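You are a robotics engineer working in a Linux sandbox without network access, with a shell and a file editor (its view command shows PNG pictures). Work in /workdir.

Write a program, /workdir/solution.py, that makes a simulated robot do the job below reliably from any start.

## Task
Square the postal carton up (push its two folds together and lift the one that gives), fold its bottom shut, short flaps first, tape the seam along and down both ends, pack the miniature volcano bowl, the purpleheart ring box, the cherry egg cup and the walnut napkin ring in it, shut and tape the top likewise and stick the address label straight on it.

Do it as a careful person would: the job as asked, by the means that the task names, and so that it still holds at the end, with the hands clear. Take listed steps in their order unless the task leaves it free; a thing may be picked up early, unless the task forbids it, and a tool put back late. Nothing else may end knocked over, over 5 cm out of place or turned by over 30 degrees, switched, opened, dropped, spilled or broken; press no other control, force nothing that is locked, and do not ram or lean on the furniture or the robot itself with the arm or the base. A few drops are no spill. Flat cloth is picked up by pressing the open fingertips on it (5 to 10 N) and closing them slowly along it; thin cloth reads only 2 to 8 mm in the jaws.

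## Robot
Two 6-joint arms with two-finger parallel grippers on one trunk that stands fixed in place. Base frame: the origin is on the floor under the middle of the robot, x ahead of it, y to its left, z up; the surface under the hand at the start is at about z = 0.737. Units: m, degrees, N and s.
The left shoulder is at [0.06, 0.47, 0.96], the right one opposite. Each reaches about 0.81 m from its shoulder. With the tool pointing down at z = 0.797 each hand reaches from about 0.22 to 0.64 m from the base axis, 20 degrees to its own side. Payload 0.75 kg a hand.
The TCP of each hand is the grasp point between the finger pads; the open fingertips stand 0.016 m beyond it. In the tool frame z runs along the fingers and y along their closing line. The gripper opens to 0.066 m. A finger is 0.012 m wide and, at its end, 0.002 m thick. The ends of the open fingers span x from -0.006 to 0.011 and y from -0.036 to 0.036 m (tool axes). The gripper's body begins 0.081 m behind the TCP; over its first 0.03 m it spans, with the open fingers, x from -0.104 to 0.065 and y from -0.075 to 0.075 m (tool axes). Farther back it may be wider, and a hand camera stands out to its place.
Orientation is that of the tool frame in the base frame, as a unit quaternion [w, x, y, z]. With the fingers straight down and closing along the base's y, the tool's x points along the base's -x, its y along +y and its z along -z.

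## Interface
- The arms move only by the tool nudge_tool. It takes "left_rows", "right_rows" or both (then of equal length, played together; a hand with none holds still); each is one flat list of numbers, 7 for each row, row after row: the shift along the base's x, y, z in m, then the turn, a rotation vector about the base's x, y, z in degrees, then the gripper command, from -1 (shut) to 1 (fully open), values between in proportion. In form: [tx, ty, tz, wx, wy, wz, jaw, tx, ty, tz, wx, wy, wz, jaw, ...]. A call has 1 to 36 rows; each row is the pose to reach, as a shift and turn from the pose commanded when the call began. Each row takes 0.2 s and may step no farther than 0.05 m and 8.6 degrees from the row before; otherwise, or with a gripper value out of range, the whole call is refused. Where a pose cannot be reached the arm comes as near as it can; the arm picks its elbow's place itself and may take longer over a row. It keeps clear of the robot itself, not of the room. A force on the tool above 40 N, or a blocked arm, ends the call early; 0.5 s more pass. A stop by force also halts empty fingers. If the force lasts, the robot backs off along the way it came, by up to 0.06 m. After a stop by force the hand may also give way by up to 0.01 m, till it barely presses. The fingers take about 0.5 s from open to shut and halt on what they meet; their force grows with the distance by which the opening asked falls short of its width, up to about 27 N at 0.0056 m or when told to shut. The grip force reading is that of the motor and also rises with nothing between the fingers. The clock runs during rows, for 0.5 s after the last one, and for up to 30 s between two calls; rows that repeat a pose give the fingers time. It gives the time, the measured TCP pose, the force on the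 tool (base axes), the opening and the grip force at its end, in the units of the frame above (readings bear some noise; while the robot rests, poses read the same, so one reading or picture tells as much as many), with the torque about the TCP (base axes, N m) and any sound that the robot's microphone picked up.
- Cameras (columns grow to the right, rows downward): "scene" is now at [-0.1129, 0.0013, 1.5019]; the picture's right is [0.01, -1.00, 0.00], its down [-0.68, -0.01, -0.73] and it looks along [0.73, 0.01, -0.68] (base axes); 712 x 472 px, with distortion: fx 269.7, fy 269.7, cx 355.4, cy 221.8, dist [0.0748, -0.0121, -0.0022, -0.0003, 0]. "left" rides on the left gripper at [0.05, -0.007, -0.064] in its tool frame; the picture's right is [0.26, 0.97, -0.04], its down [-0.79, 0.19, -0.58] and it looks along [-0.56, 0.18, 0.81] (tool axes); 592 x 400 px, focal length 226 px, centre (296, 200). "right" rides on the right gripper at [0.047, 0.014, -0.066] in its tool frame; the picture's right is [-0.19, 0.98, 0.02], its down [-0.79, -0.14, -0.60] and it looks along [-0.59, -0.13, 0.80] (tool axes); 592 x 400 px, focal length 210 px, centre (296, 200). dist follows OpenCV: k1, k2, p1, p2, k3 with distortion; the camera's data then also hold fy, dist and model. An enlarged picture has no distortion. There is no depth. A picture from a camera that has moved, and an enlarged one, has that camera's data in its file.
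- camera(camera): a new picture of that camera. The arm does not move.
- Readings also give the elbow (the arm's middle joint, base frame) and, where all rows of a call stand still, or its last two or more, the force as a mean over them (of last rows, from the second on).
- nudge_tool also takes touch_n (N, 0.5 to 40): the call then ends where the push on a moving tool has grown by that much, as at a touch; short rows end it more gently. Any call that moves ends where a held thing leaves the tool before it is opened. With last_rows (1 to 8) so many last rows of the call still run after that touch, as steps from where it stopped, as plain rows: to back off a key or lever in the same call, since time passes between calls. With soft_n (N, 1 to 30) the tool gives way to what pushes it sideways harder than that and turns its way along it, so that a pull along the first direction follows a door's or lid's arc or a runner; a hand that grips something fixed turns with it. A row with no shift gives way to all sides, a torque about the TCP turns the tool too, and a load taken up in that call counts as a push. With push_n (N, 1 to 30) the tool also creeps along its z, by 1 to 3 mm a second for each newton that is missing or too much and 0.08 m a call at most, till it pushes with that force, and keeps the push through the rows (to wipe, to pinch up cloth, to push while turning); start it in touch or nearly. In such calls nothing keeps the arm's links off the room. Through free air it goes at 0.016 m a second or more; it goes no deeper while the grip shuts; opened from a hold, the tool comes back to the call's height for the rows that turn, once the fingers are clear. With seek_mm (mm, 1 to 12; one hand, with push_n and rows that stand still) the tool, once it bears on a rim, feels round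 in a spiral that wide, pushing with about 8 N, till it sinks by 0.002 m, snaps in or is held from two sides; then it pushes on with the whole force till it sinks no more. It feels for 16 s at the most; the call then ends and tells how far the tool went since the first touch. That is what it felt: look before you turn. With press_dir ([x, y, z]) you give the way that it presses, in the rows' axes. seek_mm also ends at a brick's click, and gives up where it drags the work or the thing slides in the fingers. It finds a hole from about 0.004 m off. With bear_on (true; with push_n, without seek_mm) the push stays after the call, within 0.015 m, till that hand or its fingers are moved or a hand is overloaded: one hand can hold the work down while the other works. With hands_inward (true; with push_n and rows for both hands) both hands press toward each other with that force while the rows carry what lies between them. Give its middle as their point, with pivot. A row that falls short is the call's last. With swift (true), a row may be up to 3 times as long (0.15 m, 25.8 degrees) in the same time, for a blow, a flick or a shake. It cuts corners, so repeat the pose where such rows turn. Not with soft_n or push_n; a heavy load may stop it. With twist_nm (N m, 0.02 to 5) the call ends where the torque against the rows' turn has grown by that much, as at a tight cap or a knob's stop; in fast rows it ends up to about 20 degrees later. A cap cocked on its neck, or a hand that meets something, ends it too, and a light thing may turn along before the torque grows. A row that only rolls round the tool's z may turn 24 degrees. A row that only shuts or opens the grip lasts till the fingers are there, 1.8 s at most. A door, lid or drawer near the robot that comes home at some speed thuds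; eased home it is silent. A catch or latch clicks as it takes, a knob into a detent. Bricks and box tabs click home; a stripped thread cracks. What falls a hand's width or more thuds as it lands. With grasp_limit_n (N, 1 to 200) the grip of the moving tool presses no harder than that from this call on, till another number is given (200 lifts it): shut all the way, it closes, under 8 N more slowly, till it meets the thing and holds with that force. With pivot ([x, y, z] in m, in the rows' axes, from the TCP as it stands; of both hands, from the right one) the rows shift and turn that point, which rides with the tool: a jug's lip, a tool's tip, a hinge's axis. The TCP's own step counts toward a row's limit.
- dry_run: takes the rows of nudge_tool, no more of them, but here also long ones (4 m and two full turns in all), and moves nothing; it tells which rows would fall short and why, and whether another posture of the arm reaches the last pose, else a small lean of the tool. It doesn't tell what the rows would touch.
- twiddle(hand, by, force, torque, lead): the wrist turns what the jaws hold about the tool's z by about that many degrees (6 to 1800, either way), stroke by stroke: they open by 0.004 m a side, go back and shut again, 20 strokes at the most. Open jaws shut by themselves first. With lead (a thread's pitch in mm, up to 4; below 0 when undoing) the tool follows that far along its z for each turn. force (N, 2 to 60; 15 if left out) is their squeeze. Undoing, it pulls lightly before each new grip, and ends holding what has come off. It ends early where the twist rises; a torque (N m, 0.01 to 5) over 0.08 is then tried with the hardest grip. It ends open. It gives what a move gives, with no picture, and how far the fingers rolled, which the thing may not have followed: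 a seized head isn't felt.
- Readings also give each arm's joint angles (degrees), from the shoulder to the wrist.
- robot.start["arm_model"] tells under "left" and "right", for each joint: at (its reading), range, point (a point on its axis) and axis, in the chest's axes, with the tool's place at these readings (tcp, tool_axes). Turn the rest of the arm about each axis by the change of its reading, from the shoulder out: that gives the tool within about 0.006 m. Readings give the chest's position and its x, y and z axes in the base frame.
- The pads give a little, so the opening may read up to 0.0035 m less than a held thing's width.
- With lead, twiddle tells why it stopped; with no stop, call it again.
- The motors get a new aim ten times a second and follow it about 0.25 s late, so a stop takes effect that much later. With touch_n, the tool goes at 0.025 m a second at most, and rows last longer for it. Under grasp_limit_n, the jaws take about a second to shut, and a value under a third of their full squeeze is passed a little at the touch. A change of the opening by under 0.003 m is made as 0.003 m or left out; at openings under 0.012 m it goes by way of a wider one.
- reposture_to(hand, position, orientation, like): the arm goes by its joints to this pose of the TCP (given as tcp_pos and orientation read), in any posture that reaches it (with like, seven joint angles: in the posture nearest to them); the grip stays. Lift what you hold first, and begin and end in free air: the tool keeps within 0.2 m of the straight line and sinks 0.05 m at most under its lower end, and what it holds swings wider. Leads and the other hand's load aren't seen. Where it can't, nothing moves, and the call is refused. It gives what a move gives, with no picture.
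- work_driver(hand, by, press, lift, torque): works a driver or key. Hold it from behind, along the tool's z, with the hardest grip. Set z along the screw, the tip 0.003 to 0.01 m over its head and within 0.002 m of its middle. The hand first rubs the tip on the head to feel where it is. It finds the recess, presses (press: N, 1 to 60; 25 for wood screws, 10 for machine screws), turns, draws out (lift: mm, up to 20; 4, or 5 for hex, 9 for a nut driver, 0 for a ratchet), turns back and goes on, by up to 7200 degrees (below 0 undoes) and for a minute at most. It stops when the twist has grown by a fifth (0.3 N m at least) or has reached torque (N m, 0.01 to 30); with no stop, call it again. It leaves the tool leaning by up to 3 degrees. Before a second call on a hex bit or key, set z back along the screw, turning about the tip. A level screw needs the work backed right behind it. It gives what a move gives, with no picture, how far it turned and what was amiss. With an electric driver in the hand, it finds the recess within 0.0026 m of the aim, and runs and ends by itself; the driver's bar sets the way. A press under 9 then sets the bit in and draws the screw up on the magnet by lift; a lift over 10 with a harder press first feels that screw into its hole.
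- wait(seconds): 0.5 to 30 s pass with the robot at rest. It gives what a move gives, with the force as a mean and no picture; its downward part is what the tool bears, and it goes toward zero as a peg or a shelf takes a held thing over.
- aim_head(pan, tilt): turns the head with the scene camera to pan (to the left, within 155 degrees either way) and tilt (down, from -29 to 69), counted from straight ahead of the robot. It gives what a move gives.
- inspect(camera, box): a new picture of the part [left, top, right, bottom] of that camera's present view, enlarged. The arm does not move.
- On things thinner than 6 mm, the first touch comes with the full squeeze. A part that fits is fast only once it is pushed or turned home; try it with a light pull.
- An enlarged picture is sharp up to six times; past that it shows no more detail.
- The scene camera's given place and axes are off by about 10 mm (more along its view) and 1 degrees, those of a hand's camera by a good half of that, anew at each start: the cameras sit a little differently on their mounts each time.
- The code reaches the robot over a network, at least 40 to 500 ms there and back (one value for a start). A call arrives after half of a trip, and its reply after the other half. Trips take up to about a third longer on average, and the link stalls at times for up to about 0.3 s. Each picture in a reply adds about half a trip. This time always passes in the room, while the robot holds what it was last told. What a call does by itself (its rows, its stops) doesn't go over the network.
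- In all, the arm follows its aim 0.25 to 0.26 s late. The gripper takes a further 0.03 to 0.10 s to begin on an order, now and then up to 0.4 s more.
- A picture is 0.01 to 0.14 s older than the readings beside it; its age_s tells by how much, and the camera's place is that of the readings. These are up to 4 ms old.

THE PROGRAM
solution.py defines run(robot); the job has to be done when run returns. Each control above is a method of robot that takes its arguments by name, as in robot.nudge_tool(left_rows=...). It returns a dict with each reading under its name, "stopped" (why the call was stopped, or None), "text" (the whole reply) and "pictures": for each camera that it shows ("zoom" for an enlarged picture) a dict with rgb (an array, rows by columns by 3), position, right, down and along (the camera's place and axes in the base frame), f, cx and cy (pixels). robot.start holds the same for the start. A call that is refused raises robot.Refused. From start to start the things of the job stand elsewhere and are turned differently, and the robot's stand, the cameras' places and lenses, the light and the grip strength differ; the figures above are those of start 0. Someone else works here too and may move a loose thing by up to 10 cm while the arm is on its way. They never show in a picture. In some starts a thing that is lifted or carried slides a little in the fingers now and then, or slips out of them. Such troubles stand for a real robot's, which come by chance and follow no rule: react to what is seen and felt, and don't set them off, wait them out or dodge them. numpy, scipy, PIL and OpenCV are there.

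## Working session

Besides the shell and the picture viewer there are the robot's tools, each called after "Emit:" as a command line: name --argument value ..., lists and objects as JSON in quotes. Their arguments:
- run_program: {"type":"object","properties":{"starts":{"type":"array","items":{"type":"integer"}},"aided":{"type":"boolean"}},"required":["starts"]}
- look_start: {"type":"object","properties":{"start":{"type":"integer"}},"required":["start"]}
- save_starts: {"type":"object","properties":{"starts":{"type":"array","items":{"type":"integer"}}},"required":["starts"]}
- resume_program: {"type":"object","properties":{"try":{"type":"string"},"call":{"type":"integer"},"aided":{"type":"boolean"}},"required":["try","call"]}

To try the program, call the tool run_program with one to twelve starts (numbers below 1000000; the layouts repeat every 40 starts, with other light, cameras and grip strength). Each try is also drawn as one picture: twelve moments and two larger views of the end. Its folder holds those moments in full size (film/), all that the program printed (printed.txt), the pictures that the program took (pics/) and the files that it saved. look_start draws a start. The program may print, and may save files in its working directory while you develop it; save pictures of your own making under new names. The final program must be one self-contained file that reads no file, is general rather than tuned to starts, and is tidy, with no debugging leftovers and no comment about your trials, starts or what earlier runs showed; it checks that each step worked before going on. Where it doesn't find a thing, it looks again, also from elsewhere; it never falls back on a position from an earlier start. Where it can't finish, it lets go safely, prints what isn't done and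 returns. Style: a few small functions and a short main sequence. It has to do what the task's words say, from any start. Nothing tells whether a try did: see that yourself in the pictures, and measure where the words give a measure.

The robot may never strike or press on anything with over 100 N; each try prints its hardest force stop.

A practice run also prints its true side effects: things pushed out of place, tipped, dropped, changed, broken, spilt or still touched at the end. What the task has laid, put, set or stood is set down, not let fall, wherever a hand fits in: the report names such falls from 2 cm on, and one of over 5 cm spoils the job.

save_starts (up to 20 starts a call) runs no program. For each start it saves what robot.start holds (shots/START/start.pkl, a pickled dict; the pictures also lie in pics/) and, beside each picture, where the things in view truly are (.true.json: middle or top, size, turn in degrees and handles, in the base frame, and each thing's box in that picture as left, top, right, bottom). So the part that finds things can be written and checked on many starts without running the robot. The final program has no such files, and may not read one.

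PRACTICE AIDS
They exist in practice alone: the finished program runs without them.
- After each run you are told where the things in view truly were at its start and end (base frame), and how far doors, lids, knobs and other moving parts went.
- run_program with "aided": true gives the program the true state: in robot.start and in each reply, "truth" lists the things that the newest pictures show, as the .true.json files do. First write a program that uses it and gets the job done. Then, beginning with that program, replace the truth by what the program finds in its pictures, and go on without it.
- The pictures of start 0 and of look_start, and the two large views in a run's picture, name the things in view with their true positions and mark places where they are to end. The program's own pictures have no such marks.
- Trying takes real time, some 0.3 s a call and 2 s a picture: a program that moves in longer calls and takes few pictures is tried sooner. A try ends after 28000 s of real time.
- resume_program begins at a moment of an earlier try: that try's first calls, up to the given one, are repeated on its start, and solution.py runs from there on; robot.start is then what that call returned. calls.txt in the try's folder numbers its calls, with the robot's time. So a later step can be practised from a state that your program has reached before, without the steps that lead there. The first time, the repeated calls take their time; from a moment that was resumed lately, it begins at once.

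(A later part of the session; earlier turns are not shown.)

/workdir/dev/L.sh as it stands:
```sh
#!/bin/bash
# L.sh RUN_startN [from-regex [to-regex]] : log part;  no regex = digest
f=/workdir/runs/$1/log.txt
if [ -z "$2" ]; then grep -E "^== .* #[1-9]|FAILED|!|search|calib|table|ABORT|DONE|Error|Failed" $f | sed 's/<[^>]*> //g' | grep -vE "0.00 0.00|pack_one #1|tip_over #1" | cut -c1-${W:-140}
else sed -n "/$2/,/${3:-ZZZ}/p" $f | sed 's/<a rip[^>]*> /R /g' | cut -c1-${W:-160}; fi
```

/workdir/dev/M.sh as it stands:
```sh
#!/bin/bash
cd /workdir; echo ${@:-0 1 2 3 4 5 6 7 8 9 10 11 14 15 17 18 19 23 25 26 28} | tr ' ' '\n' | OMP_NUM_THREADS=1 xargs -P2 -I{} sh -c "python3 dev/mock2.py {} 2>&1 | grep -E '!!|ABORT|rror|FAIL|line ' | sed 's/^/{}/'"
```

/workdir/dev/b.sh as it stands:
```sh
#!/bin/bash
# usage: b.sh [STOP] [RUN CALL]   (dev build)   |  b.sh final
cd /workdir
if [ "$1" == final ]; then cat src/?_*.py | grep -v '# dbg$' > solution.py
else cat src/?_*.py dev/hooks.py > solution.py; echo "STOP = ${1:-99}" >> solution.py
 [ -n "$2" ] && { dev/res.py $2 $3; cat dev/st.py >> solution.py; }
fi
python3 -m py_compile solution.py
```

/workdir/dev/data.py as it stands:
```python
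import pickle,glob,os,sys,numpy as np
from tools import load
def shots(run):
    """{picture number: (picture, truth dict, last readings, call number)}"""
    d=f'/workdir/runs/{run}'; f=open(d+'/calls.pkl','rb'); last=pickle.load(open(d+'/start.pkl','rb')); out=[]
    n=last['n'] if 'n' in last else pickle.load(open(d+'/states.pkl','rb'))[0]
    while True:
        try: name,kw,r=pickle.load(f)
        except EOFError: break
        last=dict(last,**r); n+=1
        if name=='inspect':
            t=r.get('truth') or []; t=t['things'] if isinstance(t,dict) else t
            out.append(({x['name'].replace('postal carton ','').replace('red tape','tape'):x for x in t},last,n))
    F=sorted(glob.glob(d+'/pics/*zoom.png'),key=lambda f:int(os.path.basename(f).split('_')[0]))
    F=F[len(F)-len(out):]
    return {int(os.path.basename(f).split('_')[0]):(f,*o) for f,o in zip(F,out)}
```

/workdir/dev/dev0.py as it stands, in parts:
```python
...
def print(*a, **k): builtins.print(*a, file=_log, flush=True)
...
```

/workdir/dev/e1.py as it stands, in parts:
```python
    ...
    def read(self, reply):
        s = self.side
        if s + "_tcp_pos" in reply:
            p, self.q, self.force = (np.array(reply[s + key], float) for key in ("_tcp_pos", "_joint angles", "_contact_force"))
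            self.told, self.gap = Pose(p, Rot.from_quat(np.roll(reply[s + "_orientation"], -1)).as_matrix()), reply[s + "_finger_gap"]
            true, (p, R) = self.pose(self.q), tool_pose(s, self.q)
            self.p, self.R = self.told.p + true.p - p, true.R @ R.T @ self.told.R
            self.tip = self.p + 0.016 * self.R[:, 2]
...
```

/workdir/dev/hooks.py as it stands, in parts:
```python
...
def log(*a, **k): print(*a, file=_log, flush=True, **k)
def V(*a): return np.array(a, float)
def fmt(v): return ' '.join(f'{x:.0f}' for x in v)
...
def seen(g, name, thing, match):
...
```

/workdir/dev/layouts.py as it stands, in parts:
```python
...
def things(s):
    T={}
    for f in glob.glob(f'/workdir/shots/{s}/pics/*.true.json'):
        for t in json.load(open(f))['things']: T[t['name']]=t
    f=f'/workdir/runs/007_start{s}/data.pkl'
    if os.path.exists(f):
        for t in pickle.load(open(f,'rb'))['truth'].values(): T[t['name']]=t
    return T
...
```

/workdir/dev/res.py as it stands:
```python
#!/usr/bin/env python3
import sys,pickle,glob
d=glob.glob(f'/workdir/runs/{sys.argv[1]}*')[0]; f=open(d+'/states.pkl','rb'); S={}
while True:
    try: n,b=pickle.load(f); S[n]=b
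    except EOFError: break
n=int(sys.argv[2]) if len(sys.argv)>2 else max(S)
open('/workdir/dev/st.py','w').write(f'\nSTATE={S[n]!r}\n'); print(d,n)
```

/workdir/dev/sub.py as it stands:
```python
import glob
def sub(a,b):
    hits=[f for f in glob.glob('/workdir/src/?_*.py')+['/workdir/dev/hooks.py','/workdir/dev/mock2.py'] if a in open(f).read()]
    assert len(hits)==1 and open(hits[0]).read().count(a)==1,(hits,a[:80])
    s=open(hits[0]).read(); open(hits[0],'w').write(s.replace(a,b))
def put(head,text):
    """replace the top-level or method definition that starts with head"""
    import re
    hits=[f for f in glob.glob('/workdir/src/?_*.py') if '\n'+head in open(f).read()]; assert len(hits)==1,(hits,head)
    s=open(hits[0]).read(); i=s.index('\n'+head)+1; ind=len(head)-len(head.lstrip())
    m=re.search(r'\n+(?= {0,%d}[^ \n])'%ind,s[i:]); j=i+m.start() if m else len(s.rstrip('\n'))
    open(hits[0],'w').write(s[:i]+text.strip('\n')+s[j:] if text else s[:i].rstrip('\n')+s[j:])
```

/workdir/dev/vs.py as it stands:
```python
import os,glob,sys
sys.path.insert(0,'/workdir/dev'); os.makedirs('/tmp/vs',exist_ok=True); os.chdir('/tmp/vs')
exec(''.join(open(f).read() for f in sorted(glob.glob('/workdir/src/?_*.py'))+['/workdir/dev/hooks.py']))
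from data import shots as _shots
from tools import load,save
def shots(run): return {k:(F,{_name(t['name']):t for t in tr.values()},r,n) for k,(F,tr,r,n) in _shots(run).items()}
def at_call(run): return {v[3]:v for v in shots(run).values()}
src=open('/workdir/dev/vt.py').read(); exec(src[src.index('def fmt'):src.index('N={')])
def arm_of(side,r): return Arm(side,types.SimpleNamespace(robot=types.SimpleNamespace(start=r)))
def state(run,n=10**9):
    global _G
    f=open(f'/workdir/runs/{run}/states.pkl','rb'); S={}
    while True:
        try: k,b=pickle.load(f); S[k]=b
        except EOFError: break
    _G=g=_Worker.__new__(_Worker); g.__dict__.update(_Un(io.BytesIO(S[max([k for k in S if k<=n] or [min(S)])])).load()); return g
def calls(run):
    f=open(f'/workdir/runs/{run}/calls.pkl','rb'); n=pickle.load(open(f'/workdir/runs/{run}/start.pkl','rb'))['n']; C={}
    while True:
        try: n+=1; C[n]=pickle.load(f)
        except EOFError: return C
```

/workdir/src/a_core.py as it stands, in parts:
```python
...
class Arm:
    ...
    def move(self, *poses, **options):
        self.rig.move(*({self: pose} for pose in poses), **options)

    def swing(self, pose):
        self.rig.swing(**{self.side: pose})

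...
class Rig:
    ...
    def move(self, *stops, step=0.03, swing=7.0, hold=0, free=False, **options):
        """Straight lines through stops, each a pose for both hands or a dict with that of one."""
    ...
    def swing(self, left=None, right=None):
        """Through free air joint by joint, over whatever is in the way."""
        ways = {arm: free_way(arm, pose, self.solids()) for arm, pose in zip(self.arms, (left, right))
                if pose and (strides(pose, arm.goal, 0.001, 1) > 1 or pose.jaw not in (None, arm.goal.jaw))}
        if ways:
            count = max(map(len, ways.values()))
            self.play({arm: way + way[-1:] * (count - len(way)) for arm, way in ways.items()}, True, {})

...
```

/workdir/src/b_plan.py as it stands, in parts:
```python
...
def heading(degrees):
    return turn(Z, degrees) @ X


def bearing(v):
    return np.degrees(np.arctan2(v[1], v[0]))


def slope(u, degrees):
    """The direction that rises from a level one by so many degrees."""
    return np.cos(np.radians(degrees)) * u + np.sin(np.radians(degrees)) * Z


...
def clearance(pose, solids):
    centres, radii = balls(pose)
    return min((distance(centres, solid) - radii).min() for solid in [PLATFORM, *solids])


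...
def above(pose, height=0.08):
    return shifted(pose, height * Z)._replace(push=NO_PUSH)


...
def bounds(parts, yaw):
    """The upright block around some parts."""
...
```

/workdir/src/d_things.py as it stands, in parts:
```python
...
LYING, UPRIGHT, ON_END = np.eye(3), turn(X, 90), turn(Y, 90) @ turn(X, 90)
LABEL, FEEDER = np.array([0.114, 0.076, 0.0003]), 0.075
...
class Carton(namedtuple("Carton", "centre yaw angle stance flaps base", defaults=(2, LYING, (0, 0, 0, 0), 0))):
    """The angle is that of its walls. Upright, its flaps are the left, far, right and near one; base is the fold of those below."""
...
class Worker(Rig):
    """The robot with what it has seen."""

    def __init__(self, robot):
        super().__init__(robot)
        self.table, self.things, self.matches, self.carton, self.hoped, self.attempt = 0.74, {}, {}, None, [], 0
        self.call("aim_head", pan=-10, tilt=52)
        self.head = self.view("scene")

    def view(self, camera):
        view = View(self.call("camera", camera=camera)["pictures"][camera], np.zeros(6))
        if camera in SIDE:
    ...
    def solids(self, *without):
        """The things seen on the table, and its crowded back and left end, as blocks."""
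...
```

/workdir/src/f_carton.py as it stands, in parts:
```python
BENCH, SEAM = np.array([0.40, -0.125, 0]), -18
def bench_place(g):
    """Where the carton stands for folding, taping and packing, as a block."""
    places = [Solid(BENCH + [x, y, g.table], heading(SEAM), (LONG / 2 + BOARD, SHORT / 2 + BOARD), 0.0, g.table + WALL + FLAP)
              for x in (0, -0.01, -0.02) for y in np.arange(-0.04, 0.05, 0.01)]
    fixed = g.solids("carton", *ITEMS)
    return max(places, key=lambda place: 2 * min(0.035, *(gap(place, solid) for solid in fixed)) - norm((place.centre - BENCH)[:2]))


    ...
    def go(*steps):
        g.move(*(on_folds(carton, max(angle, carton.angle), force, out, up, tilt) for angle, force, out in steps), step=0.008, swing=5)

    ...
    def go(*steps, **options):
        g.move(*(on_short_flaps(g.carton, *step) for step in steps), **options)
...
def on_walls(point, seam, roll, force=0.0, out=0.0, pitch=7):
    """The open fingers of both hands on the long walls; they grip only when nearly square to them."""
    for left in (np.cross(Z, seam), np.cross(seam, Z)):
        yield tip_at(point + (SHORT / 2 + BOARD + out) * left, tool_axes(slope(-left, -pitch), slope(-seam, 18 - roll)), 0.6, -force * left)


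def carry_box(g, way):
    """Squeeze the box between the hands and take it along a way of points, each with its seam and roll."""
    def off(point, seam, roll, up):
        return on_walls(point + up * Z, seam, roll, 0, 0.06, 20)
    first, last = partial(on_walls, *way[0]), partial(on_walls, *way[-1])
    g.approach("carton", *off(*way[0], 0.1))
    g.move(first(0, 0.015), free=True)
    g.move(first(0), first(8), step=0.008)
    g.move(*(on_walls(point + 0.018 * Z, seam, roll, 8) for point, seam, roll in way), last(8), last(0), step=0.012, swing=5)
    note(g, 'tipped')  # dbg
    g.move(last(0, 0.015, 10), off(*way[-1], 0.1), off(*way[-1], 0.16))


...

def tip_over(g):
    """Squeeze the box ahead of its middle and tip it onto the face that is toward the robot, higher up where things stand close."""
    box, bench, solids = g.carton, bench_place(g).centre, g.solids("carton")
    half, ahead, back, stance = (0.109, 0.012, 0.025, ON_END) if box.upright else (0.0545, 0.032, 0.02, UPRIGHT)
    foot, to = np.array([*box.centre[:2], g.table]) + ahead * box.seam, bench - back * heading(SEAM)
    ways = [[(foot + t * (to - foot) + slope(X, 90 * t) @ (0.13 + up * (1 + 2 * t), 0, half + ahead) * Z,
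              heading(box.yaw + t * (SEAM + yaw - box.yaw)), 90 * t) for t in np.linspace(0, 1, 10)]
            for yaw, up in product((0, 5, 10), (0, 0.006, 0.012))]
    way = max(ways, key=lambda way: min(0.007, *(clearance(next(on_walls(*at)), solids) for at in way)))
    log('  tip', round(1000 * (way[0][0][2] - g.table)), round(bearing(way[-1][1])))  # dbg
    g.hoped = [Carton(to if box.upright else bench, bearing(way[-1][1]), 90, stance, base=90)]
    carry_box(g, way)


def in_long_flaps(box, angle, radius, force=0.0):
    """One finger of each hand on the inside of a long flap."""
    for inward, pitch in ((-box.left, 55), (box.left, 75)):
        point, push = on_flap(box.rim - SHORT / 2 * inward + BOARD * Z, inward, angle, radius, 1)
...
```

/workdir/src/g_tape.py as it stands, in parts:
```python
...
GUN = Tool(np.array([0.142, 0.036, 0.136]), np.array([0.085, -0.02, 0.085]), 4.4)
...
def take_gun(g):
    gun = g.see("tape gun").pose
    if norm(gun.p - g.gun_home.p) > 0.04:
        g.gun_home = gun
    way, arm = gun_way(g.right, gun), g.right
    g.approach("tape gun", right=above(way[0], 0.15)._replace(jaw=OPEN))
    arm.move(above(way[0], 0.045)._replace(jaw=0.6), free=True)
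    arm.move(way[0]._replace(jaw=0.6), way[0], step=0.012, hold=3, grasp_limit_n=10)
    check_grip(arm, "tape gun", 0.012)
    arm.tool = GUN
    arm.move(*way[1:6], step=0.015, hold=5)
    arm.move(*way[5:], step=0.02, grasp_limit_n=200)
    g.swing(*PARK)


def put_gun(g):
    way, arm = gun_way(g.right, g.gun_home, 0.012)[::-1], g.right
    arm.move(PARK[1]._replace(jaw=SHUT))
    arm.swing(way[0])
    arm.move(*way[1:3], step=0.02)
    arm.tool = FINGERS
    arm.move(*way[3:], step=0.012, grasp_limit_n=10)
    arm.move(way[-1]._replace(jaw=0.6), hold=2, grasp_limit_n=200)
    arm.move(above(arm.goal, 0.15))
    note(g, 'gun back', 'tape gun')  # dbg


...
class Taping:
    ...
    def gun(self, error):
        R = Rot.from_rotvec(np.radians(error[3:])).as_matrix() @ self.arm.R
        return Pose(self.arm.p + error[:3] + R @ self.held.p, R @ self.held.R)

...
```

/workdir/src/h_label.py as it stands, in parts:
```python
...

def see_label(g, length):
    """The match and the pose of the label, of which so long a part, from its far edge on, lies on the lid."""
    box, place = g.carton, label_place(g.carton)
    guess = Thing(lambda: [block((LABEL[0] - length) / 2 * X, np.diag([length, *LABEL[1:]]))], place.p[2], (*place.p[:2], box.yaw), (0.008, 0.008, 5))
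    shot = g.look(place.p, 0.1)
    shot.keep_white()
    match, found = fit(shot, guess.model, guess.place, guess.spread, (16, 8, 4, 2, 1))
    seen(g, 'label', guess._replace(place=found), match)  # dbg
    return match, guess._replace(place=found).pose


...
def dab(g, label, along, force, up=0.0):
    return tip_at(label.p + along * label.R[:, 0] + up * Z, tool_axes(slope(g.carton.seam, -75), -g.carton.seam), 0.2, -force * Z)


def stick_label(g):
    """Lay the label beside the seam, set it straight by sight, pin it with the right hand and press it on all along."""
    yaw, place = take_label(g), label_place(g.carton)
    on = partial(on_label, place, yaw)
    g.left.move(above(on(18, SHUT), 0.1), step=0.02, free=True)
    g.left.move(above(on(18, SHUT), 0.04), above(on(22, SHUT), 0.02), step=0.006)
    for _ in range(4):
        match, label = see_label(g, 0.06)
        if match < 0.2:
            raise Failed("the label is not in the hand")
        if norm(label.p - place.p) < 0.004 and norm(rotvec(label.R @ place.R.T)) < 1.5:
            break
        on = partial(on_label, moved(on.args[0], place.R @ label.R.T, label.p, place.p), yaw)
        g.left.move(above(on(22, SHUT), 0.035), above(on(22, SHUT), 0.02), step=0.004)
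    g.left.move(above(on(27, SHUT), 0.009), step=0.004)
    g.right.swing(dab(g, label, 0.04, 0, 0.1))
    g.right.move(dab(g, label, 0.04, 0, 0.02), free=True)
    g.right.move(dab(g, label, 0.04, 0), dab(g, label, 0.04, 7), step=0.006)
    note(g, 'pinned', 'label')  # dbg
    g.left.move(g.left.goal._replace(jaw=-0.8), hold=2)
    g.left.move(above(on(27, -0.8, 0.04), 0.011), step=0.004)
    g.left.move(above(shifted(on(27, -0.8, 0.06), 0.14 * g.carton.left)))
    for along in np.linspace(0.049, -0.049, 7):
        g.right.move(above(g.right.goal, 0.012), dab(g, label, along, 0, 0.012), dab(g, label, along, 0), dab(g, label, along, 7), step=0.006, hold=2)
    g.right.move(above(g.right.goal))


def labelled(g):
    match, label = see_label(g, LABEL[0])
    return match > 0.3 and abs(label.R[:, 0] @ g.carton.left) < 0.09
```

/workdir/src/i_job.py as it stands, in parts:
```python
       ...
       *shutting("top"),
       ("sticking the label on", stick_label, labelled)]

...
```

```bash
cd /workdir/dev; cat > t.py <<'E'
from vs import *
import vs
g=state('../../tmp/m15'); g=state('../../tmp/m15',int(re.findall(r'== 5 tip_over #1 call (\d+)',open('/tmp/m15/log.txt').read())[0]))
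box, bench = g.carton, bench_place(g).centre; half, ahead, back=0.0545, 0.032, 0.02
foot, to = np.array([*box.centre[:2], g.table]) + ahead * box.seam, bench - back * heading(SEAM)
th=g.things['label feeder']; S=[bounds([p],th.place[2]) for p in th.parts]
for yaw,up in ((0,0),(10,0),(10,.012)):
  o=[]
  for t in np.linspace(0,1,10):
    P=next(on_walls(foot + t * (to - foot) + slope(X, 90 * t) @ (0.13 + up * (1 + 2 * t), 0, half + ahead) * Z,heading(box.yaw + t * (SEAM + yaw - box.yaw)), 90 * t))
    o.append(f'{1000*clearance(P,S):.0f}/{1000*clearance(P,g.solids("carton")):.0f}')
  print(yaw,up,*o)
print({k:fmt(V(*t.place[:2])*1000,0) for k,t in g.things.items()})
E
python3 t.py
```

```text
0 0 -7/-7 4/4 12/12 17/17 20/20 19/19 15/15 9/9 -1/-1 -12/-12
10 0 -7/-7 4/4 12/12 17/17 20/20 19/19 15/15 9/9 -1/-1 -12/-12
10 0.012 5/5 18/18 28/28 35/35 37/37 35/35 29/29 19/19 5/5 -12/-12
{'carton': '376 -117', 'tape gun': '456 -381', 'label feeder': '500 74', 'screw rack': '426 258', 'egg cup': '300 220', 'napkin ring': '400 200', 'ring box': '340 240', 'volcano bowl': '340 180'}
```

```bash
cd /workdir/dev && cat > e5.py <<'E'
from sub import *
put('def tip_over(','''
def tip_over(g):
    """Squeeze the box ahead of its middle and tip it onto the face that is toward the robot, higher up where things stand close."""
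    box, bench, solids = g.carton, bench_place(g).centre, g.solids("carton")
    half, ahead, back, stance = (0.109, 0.012, 0.025, ON_END) if box.upright else (0.0545, 0.032, 0.02, UPRIGHT)
    to = bench - back * heading(SEAM)

    def tipping(yaw, up):
        foot = np.array([*box.centre[:2], g.table]) + (ahead + 0.75 * up) * box.seam
        return [(foot + t * (to - foot) + slope(X, 90 * t) @ (0.13 + up, 0, half + ahead + 0.75 * up) * Z,
                 heading(box.yaw + t * (SEAM + yaw - box.yaw)), 90 * t) for t in np.linspace(0, 1, 10)]
    way = max((tipping(yaw, up) for up in (0, 0.006, 0.012) for yaw in (0, 5, 10)),
              key=lambda way: min(0.007, *(round(clearance(next(on_walls(*at)), solids), 3) for at in way)))
    log('  tip', round(1000 * (way[0][0][2] - g.table)), round(bearing(way[-1][1])))  # dbg
    g.hoped = [Carton(to if box.upright else bench, bearing(way[-1][1]), 90, stance, base=90)]
    carry_box(g, way)
''')
E
python3 e5.py; cd ..; dev/M.sh 15 9; dev/b.sh
```

```text
15  !! near left egg cup 3 009/make_room:999/shift_item:818/put:785
15  !! near left egg cup 2 009/make_room:999/shift_item:818/put:788
15  !! near left label feeder -3 tip_over:1139/carry_box:1110
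15  !! near left screw rack -4 tip_over:1139/carry_box:1112
```

```bash
cd /workdir/dev && cat > e6.py <<'E'
from sub import *
sub('''    def off(point, seam, roll, up):
        return on_walls(point + up * Z, seam, roll, 0, 0.06, 20)''','''    def off(point, seam, roll, up, out=0.06, pitch=20):
        return on_walls(point + up * Z, seam, roll, 0, out, pitch)''')
sub("g.move(last(0, 0.015, 10), off(","g.move(off(*way[-1], 0.005, 0.015, 10), off(*way[-1], 0.035, 0.025, 15), off(")
sub('''def stick_label(g):
    """Lay the label beside the seam, set it straight by sight, pin it with the right hand and press it on all along."""''','''def lay_label(g):
    """Lay the label beside the seam, set it straight by sight, and pin it with the right hand while the left lets go."""''')
sub('''0.14 * g.carton.left)))
    for along in np.linspace(0.049, -0.049, 7):
        g.right.move(above(g.right.goal, 0.012), dab(g, label, along, 0, 0.012), dab(g, label, along, 0), dab(g, label, along, 7), step=0.006, hold=2)
    g.right.move(above(g.right.goal))
''','''0.14 * g.carton.left)))
    g.right.move(above(g.right.goal))


def press_label(g):
    """Dab the label on all along; wiping would drag the box."""
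    on = partial(dab, g, see_label(g)[1])
    g.right.swing(on(0.049, 0, 0.08))
    for along in np.linspace(0.049, -0.049, 7):
        g.right.move(on(along, 0, 0.012), free=True)
        g.right.move(on(along, 0), *3 * [on(along, 7)], on(along, 0, 0.012), step=0.006)
    g.right.move(above(g.right.goal))
    g.pressed = True
''')
put('def labelled(','''
def labelled(g):
    match, label = see_label(g)
    return g.pressed and match > 0.3 and abs(label.R[:, 0] @ g.carton.left) < 0.09
''')
sub("def see_label(g, length):","def see_label(g, length=LABEL[0]):")
sub('''       ("sticking the label on", stick_label, labelled)]''','''       ("laying the label on", lay_label, lambda g: see_label(g)[0] > 0.3),
       ("pressing it on straight", press_label, labelled)]''')
sub('''    """The robot with what it has seen."""
''','''    """The robot with what it has seen."""
    gun_out = pressed = False
''')
sub("    if norm(gun.p - g.gun_home.p) > 0.04:","    if norm(gun.p - g.gun_home.p) > 0.04 and not g.gun_out:")
sub("    arm.tool = GUN\n","    arm.tool, g.gun_out = GUN, True\n")
sub("    arm.move(above(arm.goal, 0.15))\n","    arm.move(above(arm.goal, 0.15))\n    g.gun_out = False\n")
E
python3 e6.py; cd ..; dev/M.sh 15 ; dev/b.sh; dev/L.sh 082_start3 "== 9" "== 10" | cut -c1-130
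```

```text
15  !! near left egg cup 3 10/make_room:1000/shift_item:819/put:786
15  !! near left egg cup 2 10/make_room:1000/shift_item:819/put:789
15  !! near left label feeder -3 tip_over:1140/carry_box:1111
15  !! near left screw rack 0 tip_over:1140/carry_box:1113
== 9 pack_one #0 call 413 t 729 cpu 77
  414 napkin ring 0.76 481 96 -26 | e -8 -0 yaw -94
  415 ring box 0.60 304 241 -58 | e -7 -2 yaw -49
  pack napkin ring -900 -900
  shift ring box left 304 241 746 -> 300 120 746 0 -2 23 48 48 49 ease 25 75 -0.71
  search ring box 0.10 0.75
  421 ring box 0.60 304 241 -72 | e -7 -2 yaw -49
  425 grip: 313 240 762 yaw -48 tilt 0 z -4 36 tip 305 239 11 | l 1 -3 -1 F -1 4 3 g 46
  430 put: 307 119 764 yaw -48 tilt 0 z -2 38 tip 300 117 13 | l -0 -2 0 F -2 5 2 g 46
  434 ring box 0.76 299 117 -60 | e -7 -1 yaw -48
  435 carton 0.55 400 -127 -21 88 -18 1 -23 0 | e ? yaw -21 tilt 90 a -1 tb-23
== 9 pack_one #1 call 435 t 758 cpu 80
  436 napkin ring 0.76 480 96 -27 | e -9 -0 yaw -94
  437 ring box 0.75 299 117 -64 | e -7 -1 yaw -48
  pack ring box -900 80
  in ring box 5 3
  439 ring box 0.75 299 117 -71 | e -7 -1 yaw -48
  442 grip: 306 119 762 yaw -48 tilt 0 z -4 36 tip 301 114 5 | r 1 -3 -8 F 0 3 2 g 46
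  448 put: 363 -152 779 yaw 122 tilt 1 z 12 53 tip 363 -148 23 | r 0 -1 0 F 2 0 2 g 46
  452 carton 0.56 400 -127 -21 88 -18 1 -23 0 | e ? yaw -21 tilt 90 a -1 tb-23
== 10 pack_one #0 call 452 t 792 cpu 82
```

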